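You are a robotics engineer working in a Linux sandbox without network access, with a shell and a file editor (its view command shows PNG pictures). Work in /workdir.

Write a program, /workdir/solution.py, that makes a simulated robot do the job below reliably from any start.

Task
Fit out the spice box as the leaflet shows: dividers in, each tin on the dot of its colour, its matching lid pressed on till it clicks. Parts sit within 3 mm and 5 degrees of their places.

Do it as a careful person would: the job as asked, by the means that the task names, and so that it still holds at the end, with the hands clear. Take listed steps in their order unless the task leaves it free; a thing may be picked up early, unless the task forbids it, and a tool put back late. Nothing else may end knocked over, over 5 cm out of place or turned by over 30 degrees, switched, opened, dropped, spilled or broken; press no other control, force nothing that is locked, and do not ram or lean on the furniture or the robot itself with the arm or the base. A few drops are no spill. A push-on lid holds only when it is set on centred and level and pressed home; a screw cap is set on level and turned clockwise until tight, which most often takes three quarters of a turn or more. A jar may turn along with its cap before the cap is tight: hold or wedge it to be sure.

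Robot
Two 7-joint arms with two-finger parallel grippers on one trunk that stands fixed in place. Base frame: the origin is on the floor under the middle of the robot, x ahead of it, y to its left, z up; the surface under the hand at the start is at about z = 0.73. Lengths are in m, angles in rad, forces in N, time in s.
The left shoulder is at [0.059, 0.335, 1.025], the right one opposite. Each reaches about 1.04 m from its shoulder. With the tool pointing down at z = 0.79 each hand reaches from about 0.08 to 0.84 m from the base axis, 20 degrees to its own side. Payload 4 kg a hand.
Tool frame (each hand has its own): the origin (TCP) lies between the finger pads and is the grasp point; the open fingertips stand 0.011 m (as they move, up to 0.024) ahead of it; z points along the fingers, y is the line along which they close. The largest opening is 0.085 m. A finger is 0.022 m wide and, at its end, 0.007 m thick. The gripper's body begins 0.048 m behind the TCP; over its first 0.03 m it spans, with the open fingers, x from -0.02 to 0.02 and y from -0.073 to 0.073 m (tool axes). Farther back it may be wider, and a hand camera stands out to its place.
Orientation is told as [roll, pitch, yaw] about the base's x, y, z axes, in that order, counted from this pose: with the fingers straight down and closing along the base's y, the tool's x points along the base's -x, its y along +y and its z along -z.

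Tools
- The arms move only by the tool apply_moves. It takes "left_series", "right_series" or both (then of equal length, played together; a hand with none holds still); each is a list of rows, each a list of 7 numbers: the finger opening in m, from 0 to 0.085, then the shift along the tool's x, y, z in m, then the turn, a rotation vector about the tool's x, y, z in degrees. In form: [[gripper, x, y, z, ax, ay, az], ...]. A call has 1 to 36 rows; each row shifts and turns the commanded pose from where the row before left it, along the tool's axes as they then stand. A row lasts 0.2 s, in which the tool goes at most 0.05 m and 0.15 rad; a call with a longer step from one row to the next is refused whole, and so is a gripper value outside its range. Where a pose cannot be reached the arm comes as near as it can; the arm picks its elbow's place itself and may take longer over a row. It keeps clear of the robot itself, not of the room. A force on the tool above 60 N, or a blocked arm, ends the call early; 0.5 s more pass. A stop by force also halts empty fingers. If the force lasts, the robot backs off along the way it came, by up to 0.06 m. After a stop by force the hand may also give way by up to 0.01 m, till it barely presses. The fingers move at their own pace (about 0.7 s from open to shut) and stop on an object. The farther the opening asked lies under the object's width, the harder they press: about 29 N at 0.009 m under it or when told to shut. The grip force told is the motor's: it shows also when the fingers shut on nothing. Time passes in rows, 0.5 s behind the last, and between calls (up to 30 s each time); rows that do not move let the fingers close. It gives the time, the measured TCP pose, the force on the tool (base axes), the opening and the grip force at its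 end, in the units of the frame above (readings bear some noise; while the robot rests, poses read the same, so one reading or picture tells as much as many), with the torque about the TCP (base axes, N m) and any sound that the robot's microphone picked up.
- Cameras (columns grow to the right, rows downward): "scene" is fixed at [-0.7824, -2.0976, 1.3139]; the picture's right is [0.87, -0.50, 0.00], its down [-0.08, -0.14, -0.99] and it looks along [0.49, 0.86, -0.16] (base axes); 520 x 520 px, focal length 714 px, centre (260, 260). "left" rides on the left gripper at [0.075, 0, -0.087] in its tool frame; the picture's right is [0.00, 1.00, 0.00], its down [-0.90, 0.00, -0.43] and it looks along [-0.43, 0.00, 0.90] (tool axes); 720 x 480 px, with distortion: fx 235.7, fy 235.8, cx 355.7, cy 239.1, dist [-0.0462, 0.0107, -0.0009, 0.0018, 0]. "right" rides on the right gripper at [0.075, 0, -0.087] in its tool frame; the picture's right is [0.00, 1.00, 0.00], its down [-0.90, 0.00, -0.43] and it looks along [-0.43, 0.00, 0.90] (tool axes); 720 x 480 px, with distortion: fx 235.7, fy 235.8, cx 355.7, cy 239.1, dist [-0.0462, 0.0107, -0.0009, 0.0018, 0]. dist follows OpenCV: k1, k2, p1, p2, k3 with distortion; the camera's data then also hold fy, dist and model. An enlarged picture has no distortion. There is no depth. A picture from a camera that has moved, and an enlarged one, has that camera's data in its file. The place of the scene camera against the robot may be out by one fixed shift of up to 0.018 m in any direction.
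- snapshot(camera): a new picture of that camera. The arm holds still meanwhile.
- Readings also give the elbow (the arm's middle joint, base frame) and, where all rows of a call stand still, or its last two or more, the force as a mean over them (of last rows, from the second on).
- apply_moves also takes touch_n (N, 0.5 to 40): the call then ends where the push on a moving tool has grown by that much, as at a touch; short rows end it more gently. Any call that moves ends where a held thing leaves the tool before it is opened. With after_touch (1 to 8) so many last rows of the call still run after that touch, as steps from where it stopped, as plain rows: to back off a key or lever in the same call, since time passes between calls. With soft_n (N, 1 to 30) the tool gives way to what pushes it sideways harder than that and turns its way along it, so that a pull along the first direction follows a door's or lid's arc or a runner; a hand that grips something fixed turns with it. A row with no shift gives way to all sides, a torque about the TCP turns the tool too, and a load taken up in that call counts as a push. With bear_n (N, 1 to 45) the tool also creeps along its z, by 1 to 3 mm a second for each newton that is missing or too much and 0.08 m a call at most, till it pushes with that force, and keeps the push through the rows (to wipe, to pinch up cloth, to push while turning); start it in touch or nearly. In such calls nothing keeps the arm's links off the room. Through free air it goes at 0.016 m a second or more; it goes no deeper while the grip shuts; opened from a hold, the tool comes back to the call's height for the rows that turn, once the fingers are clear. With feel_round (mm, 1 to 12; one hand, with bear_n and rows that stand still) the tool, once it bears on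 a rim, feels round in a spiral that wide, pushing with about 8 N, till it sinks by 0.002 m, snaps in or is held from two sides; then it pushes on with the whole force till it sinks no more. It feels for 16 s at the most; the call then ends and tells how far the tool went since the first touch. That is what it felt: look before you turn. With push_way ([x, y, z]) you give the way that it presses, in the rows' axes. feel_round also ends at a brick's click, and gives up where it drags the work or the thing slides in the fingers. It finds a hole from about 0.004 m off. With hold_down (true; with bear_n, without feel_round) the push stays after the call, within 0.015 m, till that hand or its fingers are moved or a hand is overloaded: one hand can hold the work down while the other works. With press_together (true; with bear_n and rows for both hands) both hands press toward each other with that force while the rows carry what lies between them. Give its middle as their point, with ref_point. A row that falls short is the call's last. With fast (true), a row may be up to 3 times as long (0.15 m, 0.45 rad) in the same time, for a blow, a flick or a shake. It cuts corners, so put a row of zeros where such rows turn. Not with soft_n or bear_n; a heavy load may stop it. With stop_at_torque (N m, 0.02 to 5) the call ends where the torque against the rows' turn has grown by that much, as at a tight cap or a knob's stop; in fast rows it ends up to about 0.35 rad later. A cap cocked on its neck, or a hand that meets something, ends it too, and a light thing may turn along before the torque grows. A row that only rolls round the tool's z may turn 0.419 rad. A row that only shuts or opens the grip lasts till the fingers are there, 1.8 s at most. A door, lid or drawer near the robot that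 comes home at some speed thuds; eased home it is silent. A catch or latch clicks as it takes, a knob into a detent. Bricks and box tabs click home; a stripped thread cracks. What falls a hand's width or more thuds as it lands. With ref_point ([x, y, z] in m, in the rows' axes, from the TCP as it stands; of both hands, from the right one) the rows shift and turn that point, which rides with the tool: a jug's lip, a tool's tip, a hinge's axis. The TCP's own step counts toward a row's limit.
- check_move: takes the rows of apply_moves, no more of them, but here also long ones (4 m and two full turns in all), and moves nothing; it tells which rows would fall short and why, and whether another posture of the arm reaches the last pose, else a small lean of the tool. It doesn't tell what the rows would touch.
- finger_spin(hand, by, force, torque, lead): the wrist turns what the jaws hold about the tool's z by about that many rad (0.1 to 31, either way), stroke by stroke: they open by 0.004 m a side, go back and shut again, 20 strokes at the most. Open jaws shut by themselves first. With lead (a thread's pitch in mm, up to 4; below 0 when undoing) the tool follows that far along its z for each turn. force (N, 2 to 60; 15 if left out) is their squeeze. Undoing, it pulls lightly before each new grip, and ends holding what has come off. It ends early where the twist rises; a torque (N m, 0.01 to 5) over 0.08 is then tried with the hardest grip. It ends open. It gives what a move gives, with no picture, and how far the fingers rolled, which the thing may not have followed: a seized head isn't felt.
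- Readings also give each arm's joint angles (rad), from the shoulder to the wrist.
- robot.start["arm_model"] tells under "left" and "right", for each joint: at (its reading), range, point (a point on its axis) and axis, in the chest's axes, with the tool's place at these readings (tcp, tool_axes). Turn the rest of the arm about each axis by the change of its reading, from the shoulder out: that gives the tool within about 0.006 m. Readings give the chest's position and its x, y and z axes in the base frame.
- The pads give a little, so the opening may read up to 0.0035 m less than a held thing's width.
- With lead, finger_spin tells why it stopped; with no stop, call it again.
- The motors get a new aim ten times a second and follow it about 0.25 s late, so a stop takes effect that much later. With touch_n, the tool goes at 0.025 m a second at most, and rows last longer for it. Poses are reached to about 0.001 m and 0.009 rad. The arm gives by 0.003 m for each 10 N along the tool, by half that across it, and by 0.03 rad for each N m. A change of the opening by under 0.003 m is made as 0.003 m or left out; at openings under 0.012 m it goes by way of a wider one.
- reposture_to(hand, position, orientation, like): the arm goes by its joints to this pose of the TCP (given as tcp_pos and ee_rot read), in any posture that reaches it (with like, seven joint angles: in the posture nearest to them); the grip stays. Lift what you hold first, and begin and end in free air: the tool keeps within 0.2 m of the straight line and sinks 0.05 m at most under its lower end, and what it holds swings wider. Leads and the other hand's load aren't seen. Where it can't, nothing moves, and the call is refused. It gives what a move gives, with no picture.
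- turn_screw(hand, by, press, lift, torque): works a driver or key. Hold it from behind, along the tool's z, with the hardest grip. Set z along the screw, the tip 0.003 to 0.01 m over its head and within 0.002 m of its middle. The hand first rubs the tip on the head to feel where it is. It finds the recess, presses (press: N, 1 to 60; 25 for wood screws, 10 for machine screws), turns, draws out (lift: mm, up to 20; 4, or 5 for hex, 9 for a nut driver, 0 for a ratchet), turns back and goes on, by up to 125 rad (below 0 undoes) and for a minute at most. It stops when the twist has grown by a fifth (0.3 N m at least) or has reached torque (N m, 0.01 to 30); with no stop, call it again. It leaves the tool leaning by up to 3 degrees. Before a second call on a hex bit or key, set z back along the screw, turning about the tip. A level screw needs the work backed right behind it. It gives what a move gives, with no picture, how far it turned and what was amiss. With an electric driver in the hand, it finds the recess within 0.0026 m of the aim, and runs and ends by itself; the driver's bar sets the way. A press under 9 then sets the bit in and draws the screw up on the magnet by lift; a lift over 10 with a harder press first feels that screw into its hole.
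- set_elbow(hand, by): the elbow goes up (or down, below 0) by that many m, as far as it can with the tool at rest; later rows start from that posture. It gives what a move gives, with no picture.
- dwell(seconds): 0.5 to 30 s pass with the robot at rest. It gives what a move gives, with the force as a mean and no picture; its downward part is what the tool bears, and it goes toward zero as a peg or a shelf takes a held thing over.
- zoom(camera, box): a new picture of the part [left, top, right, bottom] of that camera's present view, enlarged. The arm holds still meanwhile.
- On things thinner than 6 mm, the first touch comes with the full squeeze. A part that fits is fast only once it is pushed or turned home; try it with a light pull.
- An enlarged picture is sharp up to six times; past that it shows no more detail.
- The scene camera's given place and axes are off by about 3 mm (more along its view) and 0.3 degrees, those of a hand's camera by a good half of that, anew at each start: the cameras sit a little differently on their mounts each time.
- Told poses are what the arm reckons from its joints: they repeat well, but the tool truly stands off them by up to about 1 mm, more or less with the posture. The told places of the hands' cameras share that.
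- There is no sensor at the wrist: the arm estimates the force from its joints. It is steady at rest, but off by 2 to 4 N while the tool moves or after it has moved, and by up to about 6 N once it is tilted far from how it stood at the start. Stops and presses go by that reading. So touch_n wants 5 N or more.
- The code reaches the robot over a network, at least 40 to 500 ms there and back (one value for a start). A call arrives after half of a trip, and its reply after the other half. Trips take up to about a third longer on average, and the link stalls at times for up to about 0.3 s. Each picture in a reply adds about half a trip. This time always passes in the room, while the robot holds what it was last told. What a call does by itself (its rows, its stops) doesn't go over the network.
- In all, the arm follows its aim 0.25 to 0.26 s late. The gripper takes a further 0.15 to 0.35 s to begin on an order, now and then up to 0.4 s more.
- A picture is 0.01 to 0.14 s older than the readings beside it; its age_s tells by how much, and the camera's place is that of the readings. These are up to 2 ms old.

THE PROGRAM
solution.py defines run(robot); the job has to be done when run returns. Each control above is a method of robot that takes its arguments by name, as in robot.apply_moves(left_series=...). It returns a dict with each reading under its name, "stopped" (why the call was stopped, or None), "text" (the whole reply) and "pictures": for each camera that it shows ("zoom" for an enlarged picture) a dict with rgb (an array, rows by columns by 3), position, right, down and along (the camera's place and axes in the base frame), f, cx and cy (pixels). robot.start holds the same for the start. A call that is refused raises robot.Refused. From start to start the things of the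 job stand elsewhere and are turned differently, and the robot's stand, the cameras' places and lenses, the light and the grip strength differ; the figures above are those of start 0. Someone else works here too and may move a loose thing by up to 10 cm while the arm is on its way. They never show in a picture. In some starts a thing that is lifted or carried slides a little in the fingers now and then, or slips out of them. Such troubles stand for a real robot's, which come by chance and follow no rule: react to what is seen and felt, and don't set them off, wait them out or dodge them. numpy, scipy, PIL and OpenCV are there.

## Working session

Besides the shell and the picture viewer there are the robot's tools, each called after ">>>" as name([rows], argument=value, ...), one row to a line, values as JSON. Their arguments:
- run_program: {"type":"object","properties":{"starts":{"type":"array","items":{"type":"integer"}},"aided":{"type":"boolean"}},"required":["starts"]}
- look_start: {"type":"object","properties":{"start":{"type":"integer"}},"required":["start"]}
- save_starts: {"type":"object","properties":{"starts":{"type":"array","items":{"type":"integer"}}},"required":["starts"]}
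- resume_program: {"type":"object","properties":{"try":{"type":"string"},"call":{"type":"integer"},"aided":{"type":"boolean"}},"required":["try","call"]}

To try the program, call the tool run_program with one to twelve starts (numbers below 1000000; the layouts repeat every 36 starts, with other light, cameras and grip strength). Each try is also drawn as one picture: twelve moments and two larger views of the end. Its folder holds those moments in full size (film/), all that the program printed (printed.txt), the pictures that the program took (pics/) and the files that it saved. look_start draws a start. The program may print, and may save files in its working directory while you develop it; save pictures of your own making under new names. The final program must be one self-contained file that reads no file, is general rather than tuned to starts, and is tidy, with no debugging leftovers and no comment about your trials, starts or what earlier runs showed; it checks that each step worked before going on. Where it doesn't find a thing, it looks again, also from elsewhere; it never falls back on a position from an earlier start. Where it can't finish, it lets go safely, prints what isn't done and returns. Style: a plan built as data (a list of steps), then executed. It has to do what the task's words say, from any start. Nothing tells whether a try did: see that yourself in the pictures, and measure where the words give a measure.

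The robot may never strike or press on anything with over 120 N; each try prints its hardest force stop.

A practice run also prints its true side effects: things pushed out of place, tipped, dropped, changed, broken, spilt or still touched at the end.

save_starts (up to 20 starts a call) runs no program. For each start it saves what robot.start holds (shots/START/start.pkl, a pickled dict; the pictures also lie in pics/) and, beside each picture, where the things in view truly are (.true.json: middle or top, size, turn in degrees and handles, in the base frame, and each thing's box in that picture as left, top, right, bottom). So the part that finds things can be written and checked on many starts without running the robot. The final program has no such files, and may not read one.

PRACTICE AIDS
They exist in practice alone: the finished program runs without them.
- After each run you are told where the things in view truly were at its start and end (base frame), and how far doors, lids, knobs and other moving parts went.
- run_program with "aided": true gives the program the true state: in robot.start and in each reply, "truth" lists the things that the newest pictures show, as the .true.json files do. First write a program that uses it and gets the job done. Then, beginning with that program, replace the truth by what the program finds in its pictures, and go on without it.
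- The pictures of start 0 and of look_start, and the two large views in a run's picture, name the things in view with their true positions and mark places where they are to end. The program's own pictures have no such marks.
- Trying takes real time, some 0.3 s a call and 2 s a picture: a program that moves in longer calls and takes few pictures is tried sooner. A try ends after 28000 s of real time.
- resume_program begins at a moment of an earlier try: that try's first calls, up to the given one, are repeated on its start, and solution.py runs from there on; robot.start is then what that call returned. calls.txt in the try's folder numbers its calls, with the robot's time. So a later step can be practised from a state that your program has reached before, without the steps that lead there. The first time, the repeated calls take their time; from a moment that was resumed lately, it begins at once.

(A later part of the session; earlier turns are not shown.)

```bash
cd /workdir; cat build.sh; wc -l src/*.py; cat dbg.py; cat ls.sh
```

```text
#!/bin/bash
# build.sh [extra file]  -> solution.py ; sol.py (for offline imports)
cd /workdir
python3 - "$@" <<'P'
import sys,glob
parts=[open(f).read().rstrip('\n') for f in sorted(glob.glob('src/p*.py'))]
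text='\n\n\n'.join(parts)+'\n'
open('sol.py','w').write(text)
for f in sys.argv[1:]: text+='\n\n'+open(f).read()
open('solution.py','w').write(text)
P
   357 src/p1_geometry.py
   248 src/p2_vision.py
   387 src/p3_scene.py
   198 src/p4_arm.py
   303 src/p5_plan.py
   551 src/p6_job.py
  2044 total
# ---- development log
import pickle, time, sys
np.set_printoptions(precision=2, suppress=True, linewidth=200)
DEBUG=[]
LOG=open('log.txt','w'); CALLS=[0]; CLOCK=[0]; PICS=[0]
def log(*a): print(f'[{CALLS[0]} {CLOCK[0]:.0f}s]',*a,file=LOG,flush=True)
class Spy:
    def __init__(s,r): s.r=r; s.start=r.start; s.Refused=r.Refused
    def __getattr__(s,n):
        f=getattr(s.r,n)
        def call(**k):
            d=f(**k); CALLS[0]+=1; CLOCK[0]=d.get('clock',CLOCK[0]); LAST.update({k:d[k] for k in d if 'joint' in k}); PICS[0]+=len(d.get('pictures') or {})
            news=[l for l in d['text'].split('\n') if not l.startswith(('left_','right_','chest','clock')) and 'joints allow' not in l and 'every row' not in l and 'changed by as much' not in l and 'touch' not in l]
            if news and n not in('zoom','snapshot'): log('   NEWS',n,str(news)[:260])
            if d.get('truth') and d.get('pictures'): spy_truth(d)
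            return d
        return call
LAST={}; JOB=[None]; SEEN={}; TRUTH=[]
def spy_truth(d):
    j=JOB[0]; T=d['truth']; T=T if isinstance(T,list) else sum(T.values(),[])
    TRUTH.append((PICS[0]-1,T))
    held=None
    if j and j.load:
        P=j.load.body().pose; c=[t for t in T if j.load.thing.kind in t['name']]
        if c:
            held=min(c,key=lambda t:np.linalg.norm(t['centre']-P.p))
            if np.linalg.norm(held['centre']-P.p)>.045: held=None
            else: log(f'      TRUE held {held["name"]} off(tool) {j.hand.pose.R.T@(held["centre"]-P.p)*1000} tilt {held["tilt"]}/{P.tilt/DEG:.1f} yaw {held["yaw"]}/{P.yaw/DEG:.1f}')
    for t in T:
        if not t['name'].endswith(('tin','lid','box','rack')): continue
        o=SEEN.get(t['name']); SEEN[t['name']]=None if t is held else t
        if o and t is not held and (np.linalg.norm(np.subtract(o['centre'],t['centre']))>.0016 or o['tilt']!=t['tilt']): log(f'      TRUE MOVED {t["name"]} {o["centre"]}->{t["centre"]} tilt {t["tilt"]} yaw {o["yaw"]}->{t["yaw"]}')
def pp(P): return f'{P.p*1000} rpy{Rotation.from_matrix(P.R).as_euler("xyz",degrees=True)}'
def wrapm(cls,name,before=None,after=None):
    f=getattr(cls,name)
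    def g(self,*a,**k):
        st=before(self,*a,**k) if before else None
        try: r=f(self,*a,**k)
        except Setback as e:
            if name in('fit_part','survey','back_off'): log('SETBACK',type(e).__name__,e)
            raise
        if after: after(self,r,st,*a,**k)
        return r
    setattr(cls,name,g)
_fit=fit
def fit(views,edges,pose,span,others=(),passes=2):
    r=_fit(views,edges,pose,span,others,passes)
    who=sys._getframe(1).f_code.co_name
    if len(views)==1 and not who.startswith('find'):
        e=pose.inverse()@r.pose; kind=min(SHAPES,key=lambda k:np.abs(np.abs(SHAPES[k].points).max(0)-np.abs(edges.points).max(0)).sum())
        log(f'   fit {who} {kind} pic{PICS[0]-1} d={e.p*1000} r={Rotation.from_matrix(e.R).as_rotvec(degrees=True)} sup={r.support():.2f} top={r.support("top"):.2f} end={r.support("end"):.2f} n={sum(len(p.pixels) for p in r.profiles)}')
        FITS.append(dict(pic=PICS[0]-1,who=who,kind=kind,pose=(pose.p,pose.R),out=(r.pose.p,r.pose.R),span=span,opening=views[0].opening,others=[(t.kind,t.pose.p,t.pose.R,t.colour) for t in others],
            load=views[0].load and (views[0].load.pose.p,views[0].load.pose.R,views[0].load.half,views[0].load.round),mount=(views[0].optics.mount.p,views[0].optics.mount.R),table=views[0].optics.table))
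    return r
FITS=[]
def _found(s,r,st,views,load):
    log('found',r,len(s.loose),'box',pp(s.box.pose),'mount',pp(views[0].optics.mount),'table',views[0].optics.table)
    log('   ',' '.join(f'{t.colour[:3]}{t.kind[0]}{"F" if t.pose.tilt>.7 else ""}({t.pose.p[0]*1000:.0f},{t.pose.p[1]*1000:.0f})' for t in s.loose))
    for d in DEBUG: print('      cand',d[0],np.round(d[1]*1000),np.hstack(d[2:]),file=LOG)
    DEBUG.clear()
wrapm(Table,'find',after=_found)
wrapm(Job,'survey',before=lambda s:log('survey from pic',PICS[0]))
wrapm(Job,'fit_part',before=lambda s,step:log('==',step))
_fw=Job.first_within_reach
def _fw2(h,g):
    r=_fw(h,g)
    if g: log('   choice',h.side,len(g),r and f'cost {r.cost:.1f} at {r.tool.p*1000} ang {tool_angles(r.tool)/DEG} open {r.opening*1000:.0f}',np.array(LAST[h.side+'_joint angles']))
    return r
Job.first_within_reach=staticmethod(_fw2)
wrapm(Job,'locate_fitted',after=lambda s,r,st,step,*a:sys._getframe(2).f_code.co_name=='check' and log(f'   MISPLACED {step} {np.linalg.norm((s.table.fitted[step].p-step.home.p)[:2])*1000:.2f}',(s.table.fitted[step].p-step.home.p)*1000))
wrapm(Job,'park',before=lambda s:log('   park',s.load.thing))
wrapm(Job,'hand_over',before=lambda s:log('   hand_over',s.load.thing))
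wrapm(Job,'shift',before=lambda s,step:log('   shift',step))
wrapm(Hand,'unwind',before=lambda s,p:np.array(LAST[s.side+'_joint angles']),after=lambda s,r,st,p:log('   unwind',s.side,st,'->',np.array(LAST[s.side+'_joint angles'])))
def _ins(s,r,st,step,*a):
    log('   inspected',step,a[0]*1000,a[1],'->',r and f'{r.pose.p*1000} tilt {r.pose.tilt/DEG:.0f}',[f'{d[2]:.2f}' for d in DEBUG],'pic',PICS[0]-1); DEBUG.clear()
wrapm(Job,'inspect',after=_ins)
CASES=[]
def _lr(s,r,st,place,radius):
    f=sys._getframe(2).f_locals; step=f['step']
    CASES.append(dict(kind=step.kind,colour=step.colour,spot=place,radius=radius,pics=list(range(PICS[0]-len(r),PICS[0])),things=[(t.kind,t.pose.p,t.pose.R,t.colour) for t in s.table.things()],mount=(s.hand.optics.mount.p,s.hand.optics.mount.R),table=s.hand.optics.table))
wrapm(Job,'look_round',after=_lr)
wrapm(Job,'press',before=lambda s,step:step.kind!='lid' and log('   PRESS',step))
wrapm(Job,'put_down',after=lambda s,r,st,lie:log('   put_down',r,f'{lie.tilt/DEG:.0f}'))
wrapm(Job,'check'); wrapm(Job,'back_off')
wrapm(Hand,'wiggle',before=lambda s,r:log('   wiggle',r))
_sag=Load.sag
def _sag2(s,v):
    r=_sag(s,v)
    if r: log(f'   sag {r*1000:.1f}')
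    return r
Load.sag=_sag2
_ft=find_tumbled
def find_tumbled(*a):
    r=_ft(*a); DEBUG.extend((t.kind,t.pose.p,w) for w,t in r[:1]); return r
_dm=dot_misfit
def dot_misfit(views,box):
    spot=ring(DOT_RADIUS/2,BOX_FLOOR,count=8).points; P=list(PAINTS.values())
    log('   dots',sum(list(PAINTS)[np.argmin(misfit(views,box.pose(spot+[*d,0]),P,[box]))]==c for c,d in DOTS.items()),f'{_dm(views,box):.2f}')
    return _dm(views,box)
wrapm(Hand,'lower',after=lambda s,r,st,h,**k:log(f'   lower to {h*1000:.0f} left={r*1000:.1f} went={(st[2]-s.pose.p[2])*1000:.1f} drift={(s.pose.p-st)[:2]*1000} F={s.force} w={s.opening*1000:.1f}/{s.grip*1000:.1f}'),before=lambda s,*a,**k:s.pose.p.copy())
wrapm(Hand,'settle',before=lambda s,*a:CALLS[0],after=lambda s,r,st,t,pts,tol:log(f'   settle n={CALLS[0]-st} err={np.linalg.norm((t(pts)-s.pose(pts))[:,:2],axis=1).max()*1000:.2f} dz={(s.pose.p-t.p)[2]*1000:.1f}'))
wrapm(Hand,'set_grip',after=lambda s,r,st,o:log(f'   grip {o*1000:.0f} -> {s.opening*1000:.1f}'))
def _mv(s,r,st,*a,**k):
    if sys._getframe(2).f_code.co_name=='press' and k.get('rest')==2: log('      press tip',s.pose([0,0,fingertip(0)])*1000,'F',s.force)
wrapm(Hand,'move',after=_mv)
_main=run; wrapm(Job,'__init__',before=lambda s,r:JOB.__setitem__(0,None),after=lambda s,*a:JOB.__setitem__(0,s))
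def run(robot):
    t0=time.time()
    try: _main(Spy(robot))
    finally: log('end; real',round(time.time()-t0),'pics',PICS[0]); pickle.dump(FITS,open('fits.pkl','wb')); pickle.dump(CASES,open('cases.pkl','wb')); import resource; log('peak MB',resource.getrusage(resource.RUSAGE_SELF).ru_maxrss//1024); pickle.dump(TRUTH,open('truth.pkl','wb'))
wrapm(Job,'push_free',before=lambda s,t:log('   PUSH',t,t.pose.p*1000,f'tilt {t.pose.tilt/DEG:.0f}'))
#!/bin/bash
# summary of logs
for d in "$@"; do L=$d/log.txt; echo "## $d snaps=$(grep -c 'heard: snap' $L) $(grep 'end;' $L) worst=$(grep MISPLACED $L | grep -v divider | awk '{print $6}' | sort -n | tail -1)"; grep -E "SETB|NEWS|MOVED|park|shift|hand_over|found False|DROPPED|PRESS|PUSH|inspected|wiggle 0.00[24]" $L | grep -v "heard: snap'\]" | cut -c1-${W:-200} | head -${N:-8}; done
```

View /workdir/runs/037_start38/film.png

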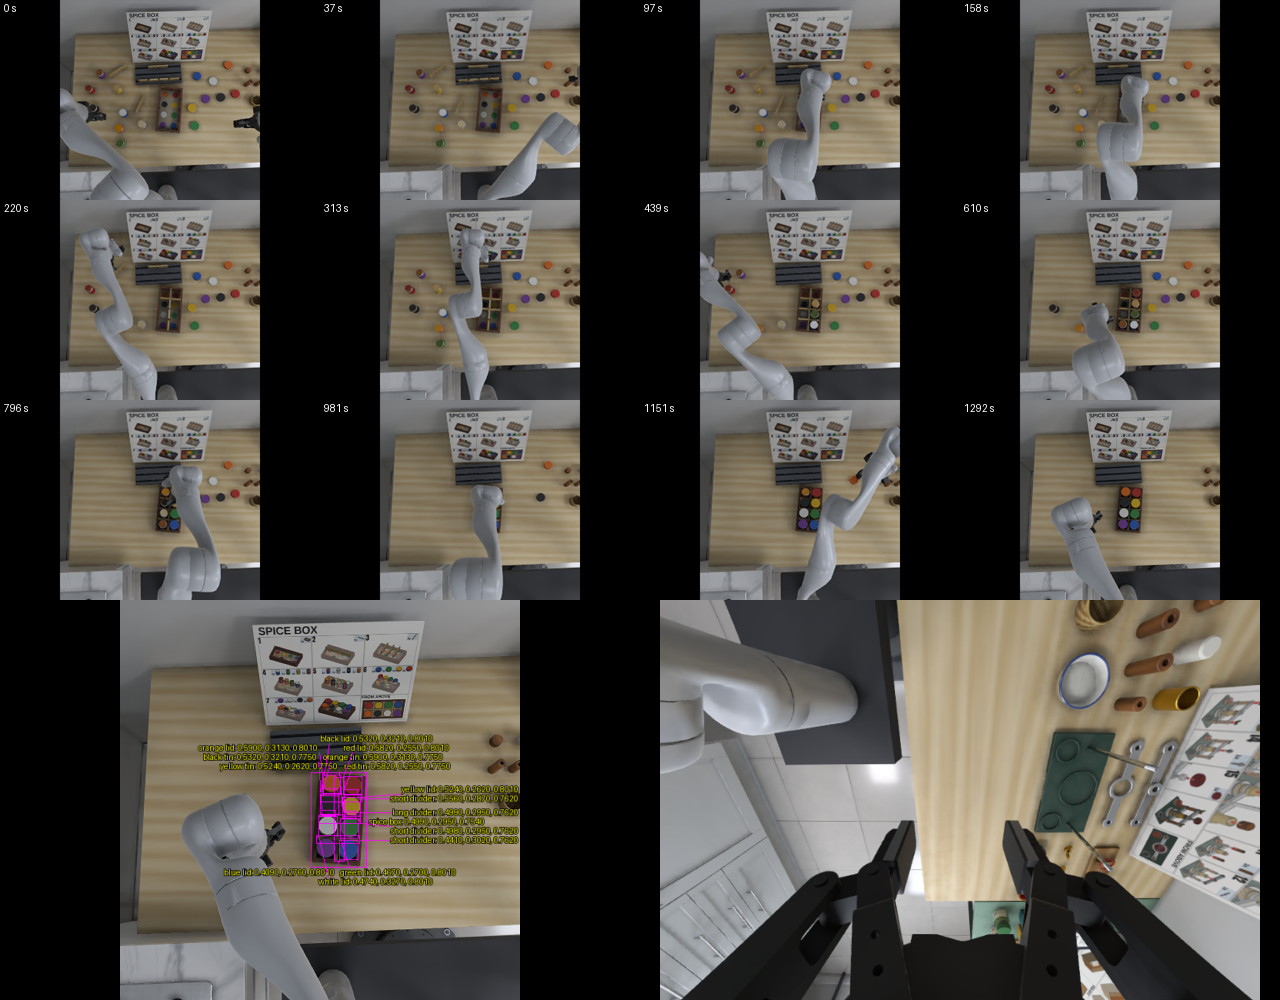

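```bash
cd /workdir; N=10 W=170 ./ls.sh runs/037_start*; cat runs/037_start38/printed.txt | tail
```

```text
## runs/037_start36 snaps=8 [870 1110s] end; real 746 pics 231 worst=1.41
[96 137s] SETBACK Setback the short divider has slid in the fingers
[99 141s]    park short divider
[313 401s] SETBACK Setback the red tin has slid in the fingers
[316 405s]    park red tin
[410 518s]    NEWS apply_moves ['stopped in row 1 (left hand): the held thing left the tool; the commanded pose is now the measured one']
[410 518s] SETBACK Setback stopped in row 1 (left hand): the held thing left the tool; the commanded pose is now the measured one
[451 579s]    inspected black tin [327.77 538.65 759.  ] 0.07 -> [328.2 539.1 759. ] tilt 0 ['0.72'] pic 122
[492 635s] SETBACK Setback the orange tin has slid in the fingers
[495 639s]    park orange tin
[518 670s] SETBACK Setback the orange tin has slid in the fingers
## runs/037_start37 snaps=8 [810 1058s] end; real 703 pics 222 worst=1.76
[59 98s] SETBACK Setback the long divider has slid in the fingers
[62 102s]    park long divider
[217 294s]    PRESS short divider
[384 496s]    NEWS apply_moves ['stopped in row 2 (left hand): the held thing left the tool; the commanded pose is now the measured one']
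[384 496s] SETBACK Setback stopped in row 2 (left hand): the held thing left the tool; the commanded pose is now the measured one
[425 558s]    inspected black tin [342.17 659.77 759.  ] 0.07 -> [342.77 659.62 759.  ] tilt 0 ['0.72'] pic 117
[589 777s] SETBACK Setback the red lid has slid in the fingers
[592 781s]    park red lid
[769 1020s]    shift orange lid
## runs/037_start38 snaps=8 [948 1292s] end; real 813 pics 251 worst=2.24
[60 99s] SETBACK Setback the long divider has slid in the fingers
[63 103s]    park long divider
[166 237s] SETBACK Setback the short divider has slid in the fingers
[169 241s]    park short divider
[337 450s]    NEWS apply_moves ['stopped in row 1 (left hand): the held thing left the tool; the commanded pose is now the measured one']
[337 450s] SETBACK Setback stopped in row 1 (left hand): the held thing left the tool; the commanded pose is now the measured one
[378 525s]    inspected red tin [620.83 752.95 759.  ] 0.07 -> [621.23 753.11 759.  ] tilt 0 ['0.71'] pic 101
[631 845s] SETBACK Setback the red lid has slid in the fingers
[634 849s]    park red lid
[785 1042s]    shift black lid
## runs/037_start40 snaps=8 [750 931s] end; real 636 pics 198 worst=2.04
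[331 418s] SETBACK Setback the white tin has slid in the fingers
[334 422s]    park white tin
[446 563s]    shift blue lid
[634 800s]    shift white lid
## runs/037_start41 snaps=8 [953 1369s] end; real 881 pics 271 worst=2.15
[229 295s]    NEWS apply_moves ['stopped in row 1 (left hand): the held thing left the tool; the commanded pose is now the measured one']
[229 295s] SETBACK Setback stopped in row 1 (left hand): the held thing left the tool; the commanded pose is now the measured one
[262 333s] found False 14 box [566.18 293.37 754.  ] rpy[  0.     0.   -90.42] mount [0.06 1.42 3.91] rpy[ 0.05 -0.14 -0.07] table [4.99 0.35 0.08]
[292 380s] found False 13 box [566.62 293.52 754.  ] rpy[  0.     0.   -90.37] mount [0.06 1.42 3.91] rpy[ 0.05 -0.14 -0.07] table [5.   0.35 0.08]
[309 436s]    inspected green tin [341.1  499.53 750.57] 0.07 -> [341.27 499.06 751.75] tilt 90 ['0.67', '0.64'] pic 96
[309 436s]    inspected green tin [383.39 444.6  859.  ] 0.16 -> [341.27 499.06 751.75] tilt 90 [] pic 96
[327 517s]    inspected yellow tin [643.38 774.99 759.64] 0.07 -> [643.45 775.08 759.  ] tilt 0 ['0.63', '0.86'] pic 104
[327 517s]    inspected yellow tin [643.62 775.67 759.  ] 0.16 -> [643.45 775.08 759.  ] tilt 0 [] pic 104
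[338 545s]    park green tin
[338 545s]    hand_over green tin
## runs/037_start42 snaps=8 [822 1102s] end; real 697 pics 222 worst=1.36
[213 293s] SETBACK Setback the blue tin has slid in the fingers
[216 297s]    park blue tin
[234 325s]    NEWS apply_moves ['heard: thud', 'stopped in row 2 (left hand): the held thing left the tool; the commanded pose is now the measured one']
[234 325s] SETBACK Setback stopped in row 2 (left hand): the held thing left the tool; the commanded pose is now the measured one
[235 326s]    NEWS apply_moves ['stopped in row 1 (left hand): the held thing left the tool; the commanded pose is now the measured one']
[275 389s]    inspected blue tin [540.96  85.41 759.  ] 0.07 -> [541.7   85.27 759.  ] tilt 0 ['0.79'] pic 75
[316 452s] SETBACK Setback the green tin has slid in the fingers
[319 456s]    park green tin
[389 548s] SETBACK Setback the red tin has slid in the fingers
[392 552s]    park red tin
long divider: the long divider has slid in the fingers
short divider: the short divider has slid in the fingers
red tin: stopped in row 1 (left hand): the held thing left the tool; the commanded pose is now the measured one
red lid: the red lid has slid in the fingers
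orange lid: stopped in row 6 (left hand): the held thing left the tool; the commanded pose is now the measured one
```

```bash
cd /workdir; ./build.sh; cat src/p1_geometry.py
```

```text
"""Fits out the spice box: dividers in, each tin on its dot, each lid pressed on.

The left hand does the work and looks with its own camera; the right hand only helps to stand up
a divider that lies flat.  Lengths are in m, angles in rad, places in the robot's base frame.
"""
import contextlib
import functools
import itertools
import math
from dataclasses import dataclass, field, replace

import cv2
import numpy as np
from scipy import ndimage
from scipy.optimize import linear_sum_assignment
from scipy.spatial.transform import Rotation

MM = 0.001
DEG = math.pi / 180
UP = np.array([0.0, 0.0, 1.0])
SIGNS = np.array([-1, 1])

# ---------------------------------------------------------------- the kit

TABLE_Z = 0.73
WORK_AREA = (0.20, 1.00, -0.26, 0.96)               # x from, x to, y from, y to

SIZES = {kind: np.array(size) * MM for kind, size in {
    "box": (248, 132, 48), "rack": (271, 114, 18), "long": (231, 8, 32), "short": (115, 8, 32),
    "tin": (42, 42, 58), "lid": (48.2, 48.2, 13.5)}.items()}
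DIVIDERS = ("long", "short")
ROUND = ("tin", "lid")
BOX_FLOOR = -8 * MM                                 # in the frame of the box; every frame is at its thing's middle
BOX_WALL = 12 * MM
CELL_PITCH = 58 * MM
DOT_RADIUS = 17 * MM
RACK_FLOOR = 8 * MM
NOTCH_WIDTH = 9 * MM
LID_ABOVE_TIN = 3.7 * MM                            # once it has clicked
LID_SNAP = 1.2 * MM                                 # how far it sinks as it clicks

# Middle of each dot in the box's frame, in the leaflet's order: the back row, then the front row.
DOTS = {colour: np.array([x, y]) * CELL_PITCH for colour, x, y in [
    ("blue", 1.5, 0.5), ("green", 0.5, 0.5), ("yellow", -0.5, 0.5), ("red", -1.5, 0.5),
    ("purple", 1.5, -0.5), ("white", 0.5, -0.5), ("black", -0.5, -0.5), ("orange", -1.5, -0.5)]}

# Tints, as View.tint gives them: lightness, red against blue, green against both.
PAINTS = {"red": (-0.65, 0.68, -0.49), "yellow": (-0.35, 1.05, 0.43), "green": (-0.65, -0.38, 0.47),
          "blue": (-0.70, -1.10, -0.13), "orange": (-0.55, 1.00, -0.03), "black": (-1.15, -0.30, -0.06),
          "white": (0.10, -0.29, -0.05), "purple": (-0.55, -0.50, -0.57)}
SPICES = {"red": (-0.62, 0.67, -0.25), "yellow": (-0.07, 0.30, 0.07), "green": (-0.57, 0.03, 0.28),
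          "blue": (0.37, -0.34, -0.06), "orange": (-0.35, 1.11, 0.29), "black": (-0.94, -0.18, -0.06),
          "white": (0.15, -0.03, 0.01), "purple": (-0.53, 0.64, -0.01)}
WOOD = (-0.10, 0.19, 0.035)
METAL = (-0.20, -0.22, -0.04)
TINTS = {"box": (-0.60, 0.22, -0.11), "rack": (-0.75, -0.35, -0.06), "long": WOOD, "short": WOOD}


# ---------------------------------------------------------------- poses and shapes

def wrap(angle):
    return (angle + math.pi) % (2 * math.pi) - math.pi


def turn(roll=0.0, pitch=0.0, yaw=0.0):
    return Rotation.from_euler("xyz", [roll, pitch, yaw]).as_matrix()


def unit(vector):
    return vector / np.linalg.norm(vector)


def upward_across(axis):
    """The direction square to an axis that is nearest to up."""
    return unit(UP - axis[2] * axis)


class Pose:
    """A frame: its origin p and its axes, the columns of R."""

    def __init__(self, p=(0, 0, 0), R=np.eye(3)):
        self.p, self.R = np.array(p, float), np.array(R, float)

    def __matmul__(self, other):
        return Pose(self(other.p), self.R @ other.R)

    def __call__(self, points):
        return np.asarray(points) @ self.R.T + self.p

    def inverse(self):
        return Pose(-self.R.T @ self.p, self.R.T)

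    @property
    def yaw(self):
        return math.atan2(self.R[1, 0], self.R[0, 0])

    @property
    def tilt(self):
        return math.acos(np.clip(self.R[2, 2], -1, 1))

    def levelled(self):
        return Pose(self.p, turn(yaw=self.yaw))

    def shifted(self, shift):
        return Pose(self.p + shift, self.R)

    def nudged(self, step):
        """Shifted along, and turned about, its own axes."""
        return self @ Pose(step[:3], Rotation.from_rotvec(step[3:]).as_matrix())


@dataclass
class Edges:
    """Points on the edges of a thing; each is in sight when one of the two faces beside it is."""
    points: np.ndarray
    tangents: np.ndarray
    faces: np.ndarray
    tags: np.ndarray

    def __add__(self, other):
        return Edges(*(np.concatenate(pair) for pair in zip(vars(self).values(), vars(other).values())))

    def __getitem__(self, chosen):
        return Edges(*(column[chosen] for column in vars(self).values()))

    def moved(self, pose):
        return Edges(pose(self.points), self.tangents @ pose.R.T, self.faces @ pose.R.T, self.tags)


def joined(pieces):
    return sum(pieces[1:], pieces[0])


def ring(radius, z, tag="", slopes=(90, 90), middle=(0, 0), count=72):
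    """A level circle between two faces that look outward, and upward by these slopes in degrees."""
    angles = np.arange(count) * 2 * math.pi / count
    outward = np.column_stack([np.cos(angles), np.sin(angles), np.zeros(count)])
    faces = np.stack([math.cos(slope * DEG) * outward + math.sin(slope * DEG) * UP for slope in slopes], axis=1)
    return Edges(outward * radius + [*middle, z], np.cross(UP, outward), faces, np.full(count, tag))


def line(start, end, faces, tag, spacing):
    start, end = np.array(start, float), np.array(end, float)
    length = np.linalg.norm(end - start)
    count = max(3, round(length / spacing))
    places = np.linspace(1.5 * MM, length - 1.5 * MM, count)[:, None]
    way = (end - start) / length
    return Edges(start + places * way, np.tile(way, (count, 1)), np.tile(np.array(faces, float), (count, 1, 1)),
                 np.full(count, tag))


def divider_edges(kind):
    """The long divider has three notches in its top, a short one has one notch in its foot."""
    x, y, z = SIZES[kind] / 2
    notched = 1 if kind == "long" else -1
    notches = np.array([-1, 0, 1] if kind == "long" else [0]) * CELL_PITCH
    stops = np.sort(np.r_[-x, notches - NOTCH_WIDTH / 2, notches + NOTCH_WIDTH / 2, x]).reshape(-1, 2)
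    pieces = []
    for level, spans in ((notched, stops), (-notched, [(-x, x)])):
        for span in spans:
            for side in (-1, 1):
                pieces.append(line((span[0], side * y, level * z), (span[1], side * y, level * z),
                                   [level * UP, (0, side, 0)], "top" if level > 0 else "foot", 5 * MM))
            for at, way in zip(span, (-1, 1)):
                tag, depth = ("end", 0) if abs(at) == x else ("notch", z)
                wall = -UP if tag == "notch" and level < 0 else (way, 0, 0)
                pieces.append(line((at, -y, level * z), (at, y, level * z), [level * UP, wall], tag, MM))
                if level == notched:
                    for side in (-1, 1):
                        pieces.append(line((at, side * y, level * z), (at, side * y, level * (depth - z)),
                                           [wall, (0, side, 0)], tag, 3 * MM))
    return joined(pieces)


def rim_edges(kind):
    x, y, z = SIZES[kind] / 2
    corners = np.array([(x, y, z), (-x, y, z), (-x, -y, z), (x, -y, z), (x, y, z)])
    return joined([line(a, b, [UP, UP], tag, 5 * MM) for a, b, tag in zip(corners, corners[1:], ("top", "end") * 2)])


def box_edges():
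    """The outside of the rim, its inside between the slots, and the dots."""
    x, y, z = SIZES["box"] / 2 - [BOX_WALL, BOX_WALL, 0]
    pieces = [rim_edges("box")]
    for dot in DOTS.values():
        pieces.append(ring(DOT_RADIUS, BOX_FLOOR + 0.4 * MM, "dot", middle=dot, count=40))
        (left, right), (front, back) = np.add.outer(dot, 24 * MM * SIGNS)
        side, end = np.sign(dot[1]) * y, np.sign(dot[0]) * x
        pieces.append(line((left, side, z), (right, side, z), [UP, UP], "top", 5 * MM))
        if abs(dot[0]) > CELL_PITCH:
            pieces.append(line((end, front, z), (end, back, z), [UP, UP], "end", 5 * MM))
    return joined(pieces)


def tin_edges():
    radius, _, top = SIZES["tin"] / 2
    return joined([ring(radius - 1.6 * MM, top, "top"), ring(radius, top - 1.1 * MM, "top", (55, 0)),
                   ring(radius, top - 12.5 * MM, "label", (0, 0)), ring(radius, 3 * MM - top, "label", (0, 0)),
                   ring(radius - 1.2 * MM, -top, "foot", (-55, -90))])


def lid_edges():
    radius, _, top = SIZES["lid"] / 2
    return joined([ring(radius, top - 0.4 * MM, "top", (90, 0)), ring(radius, top - 3.1 * MM, "seam", (0, 0)),
                   ring(radius, -top, "foot", (0, -90)), ring(radius - 2.9 * MM, -top, "inside", (-90, -90))])


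def patches(kind):
    """The faces of a part, each as points with their normals, and the tint that each colour of part has there."""
    x, y, z = SIZES[kind] / 2
    if kind in DIVIDERS:
        lines = [line((-0.9 * x, a * y, b * z), (0.9 * x, a * y, b * z), [normal] * 2, "", x / 4)
                 for a, b, normal in [(0, way, way * UP) for way in SIGNS]
                 + [(way, level, (0, way, 0)) for way in SIGNS for level in (-0.6, 0.6)]]
        return [(joined(lines), {"": WOOD})]
    foot, top = (joined([ring(x * share, way * z, "", (90 * way,) * 2, count=8) for share in (0.3, 0.6)])
                 for way in SIGNS)
    if kind == "lid":
        return [(top + foot + ring(x, 0, "", (0, 0), count=16), PAINTS)]
    label = joined([ring(x, level * MM, "", (0, 0), count=16) for level in (-21, -5, 11)])
    return [(label, PAINTS), (top, SPICES), (foot, dict.fromkeys(DOTS, METAL))]


def recesses(kind):
    """Points over the hollow of a lid or in the notches of a divider, and points on what is solid beside them."""
    x, y, z = SIZES[kind] / 2
    if kind == "lid":
        hollow, rim = (ring(x - inset * MM, -z, "", (-90, -90), count=24) for inset in (5.6, 1.4))
        return hollow, [rim.points]
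    z, notches = (z, (-1, 0, 1)) if kind == "long" else (-z, (0,))
    faces = [(0, z, UP * np.sign(z))] + [(way * y, 0.4 * z, (0, way, 0)) for way in SIGNS]
    hollow = joined([line((at - 3.5 * MM, a, b), (at + 3.5 * MM, a, b), [normal] * 2, "", 3 * MM)
                     for at in np.multiply(notches, CELL_PITCH) for a, b, normal in faces])
    return hollow, [hollow.points + [way * 11 * MM, 0, 0] for way in SIGNS]


TIN_FLANKS = joined([line((x, 0, -0.028), (x, 0, 0.028), [(0, 1, 0), (0, -1, 0)], "", 5 * MM) for x in 0.0217 * SIGNS])
RECESSES = {kind: recesses(kind) for kind in ("lid", *DIVIDERS)}
PATCHES = {kind: patches(kind) for kind in DIVIDERS + ROUND}
DETAILS = {"box": box_edges(), "rack": rim_edges("rack"), "long": divider_edges("long"),
           "short": divider_edges("short"), "tin": tin_edges(), "lid": lid_edges()}
SHAPES = {kind: edges[edges.tags != "notch"] for kind, edges in DETAILS.items()}    # notches are too blunt to fit


@dataclass
class Block:
    """A solid cuboid, or a cylinder about its z."""
    pose: Pose
    half: np.ndarray
    round: bool = False

    def gap(self, points):
        """How far points lie outside it; below zero inside."""
        local = np.abs(self.pose.inverse()(points))
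        if self.round:
            local = np.stack([np.hypot(local[..., 0], local[..., 1]), 0 * local[..., 1], local[..., 2]], axis=-1)
        beyond = local - self.half
        return np.linalg.norm(np.maximum(beyond, 0), axis=-1) + np.minimum(beyond.max(-1), 0)

    def hides(self, eye, points, margin=MM):
        start, half = self.pose.inverse()(eye), self.half + margin
        way = self.pose.inverse()(points) - start + 1e-9
        ends = np.sort([(-half - start) / way, (half - start) / way], axis=0)
        enter, leave = ends[0].max(-1), np.minimum(ends[1].min(-1), 1 - 3 * margin / np.linalg.norm(way, axis=-1))
        if not self.round:
            return enter < leave
        nearest = np.clip(-way[:, :2] @ start[:2] / np.sum(way[:, :2] ** 2, axis=1), enter, leave)
        return (enter < leave) & (np.linalg.norm(start[:2] + nearest[:, None] * way[:, :2], axis=1) < half[0])

    def corners(self):
        if self.round:
            return self.pose(np.vstack([ring(self.half[0], z, count=16).points for z in self.half[2] * SIGNS]))
        return self.pose(self.half * list(itertools.product(SIGNS, repeat=3)))


@dataclass(eq=False)
class Thing:
    kind: str
    pose: Pose
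    colour: str = ""

    def __str__(self):
        return f"{self.kind} divider" if self.kind in DIVIDERS else f"{self.colour} {self.kind}".strip()

    @property
    def upright(self):
        return self.pose.tilt < DEG

    def is_where(self, other):
        return np.linalg.norm(self.pose.p - other.pose.p) < 4 * MM and self.pose.R[:, 2] @ other.pose.R[:, 2] > 0.99

    @property
    def body(self):
        return Block(self.pose, SIZES[self.kind] / 2, self.kind in ROUND)

    def blocks(self):
        """What is solid of it: of the box, its floor and its four walls."""
        if self.kind != "box":
            return [self.body]
        half = SIZES["box"] / 2
        floor = Block(self.pose @ Pose((BOX_FLOOR - half[2]) / 2 * UP), np.r_[half[:2], (BOX_FLOOR + half[2]) / 2])
        walls = [Block(self.pose @ Pose(sign * axis * (half - BOX_WALL / 2)), np.where(axis, BOX_WALL / 2, half))
                 for axis in np.eye(3)[:2] for sign in SIGNS]
        return [floor, *walls]


def blocks_near(things, point, distance):
    return [block for thing in things for block in thing.blocks() if block.gap(point) < distance]


# ---------------------------------------------------------------- the hand

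SHOULDER = np.array([0.06, 0.33, 1.025])
WRIST_TO_TCP = 0.3095
WRIST_RANGE = (0.26, 0.715)
WRIST_TURN = 150 * DEG
TURN_STEP = 0.11
TOOL_DOWN = np.diag([-1.0, 1.0, -1.0])
CAMERA_IN_TOOL = Pose([0.075, 0, -0.0865], np.column_stack([(0, 1, 0), (-0.9028, 0, -0.4301), (-0.4301, 0, 0.9028)]))
FULL_OPENING = 0.085
FINGER_WIDTH = 22 * MM
BODY_BEHIND_TCP = 52 * MM


def fingertip(opening):
    """How far the fingertips stand ahead of the TCP: they swing forward as they close."""
    return math.sqrt(0.0575 ** 2 - (opening / 2 - 0.0057) ** 2) - 0.033


def finger_thickness(behind_tip):
    return np.interp(behind_tip, np.array([6, 6.5, 15, 36, 46, 70]) * MM, np.array([7.5, 11, 13.5, 17, 32, 55]) * MM)


@functools.lru_cache
def hand_outline(opening):
    """Points on the outside of the pads, the fingers, the camera and the wrist, in the tool's frame."""
    pads = [(x * FINGER_WIDTH / 2, side * (opening / 2 + y), fingertip(opening) - behind)
            for behind in np.arange(0, 37, 9) * MM for y in (0, finger_thickness(0))
            for x in (-1, -0.5, 0, 0.5, 1) for side in SIGNS]
    fingers = [(x * (7 * MM if behind < 0.035 else 0.02), side * min(opening / 2 + finger_thickness(behind), 0.073),
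                fingertip(opening) - behind)
               for behind in np.array([6.5, 11, 15, 21, 28, 36, 46, 58, 70]) * MM for x in (-1, 0, 1) for side in SIGNS]
    camera = list(itertools.product((0.05, 0.075, 0.10), (-0.03, 0, 0.03), (-0.07, -0.11)))
    wrist = [ring(0.045, -back, count=12).points for back in (0.08, 0.14, 0.2, 0.3)]
    return np.vstack([pads, fingers, camera, *wrist])


@functools.lru_cache
def hand_blocks(opening):
    """The fingers, the body, the camera and the wrist, roughly, in the tool's frame."""
    tip, inner = fingertip(opening), opening / 2
    spans = [[(-0.011, 0.011), side * np.array([inner, inner + thickness]), (tip - start, tip - end)]
             for side in SIGNS for start, end, thickness in ((0, 0.015, 0.012), (0.015, 0.036, 0.017))]
    spans += [[(-0.02, 0.02), side * np.array([inner, 0.073]), (tip - 0.036, -BODY_BEHIND_TCP)] for side in SIGNS]
    spans += [[(-0.02, 0.02), (-0.073, 0.073), (-BODY_BEHIND_TCP, -0.08)], [(0, 0.10), (-0.03, 0.03), (-0.07, -0.11)],
              [(-0.045, 0.045), (-0.045, 0.045), (-0.08, -0.3)]]
    return [Block(Pose(np.mean(span, axis=1)), np.ptp(span, axis=1) / 2) for span in spans]
```

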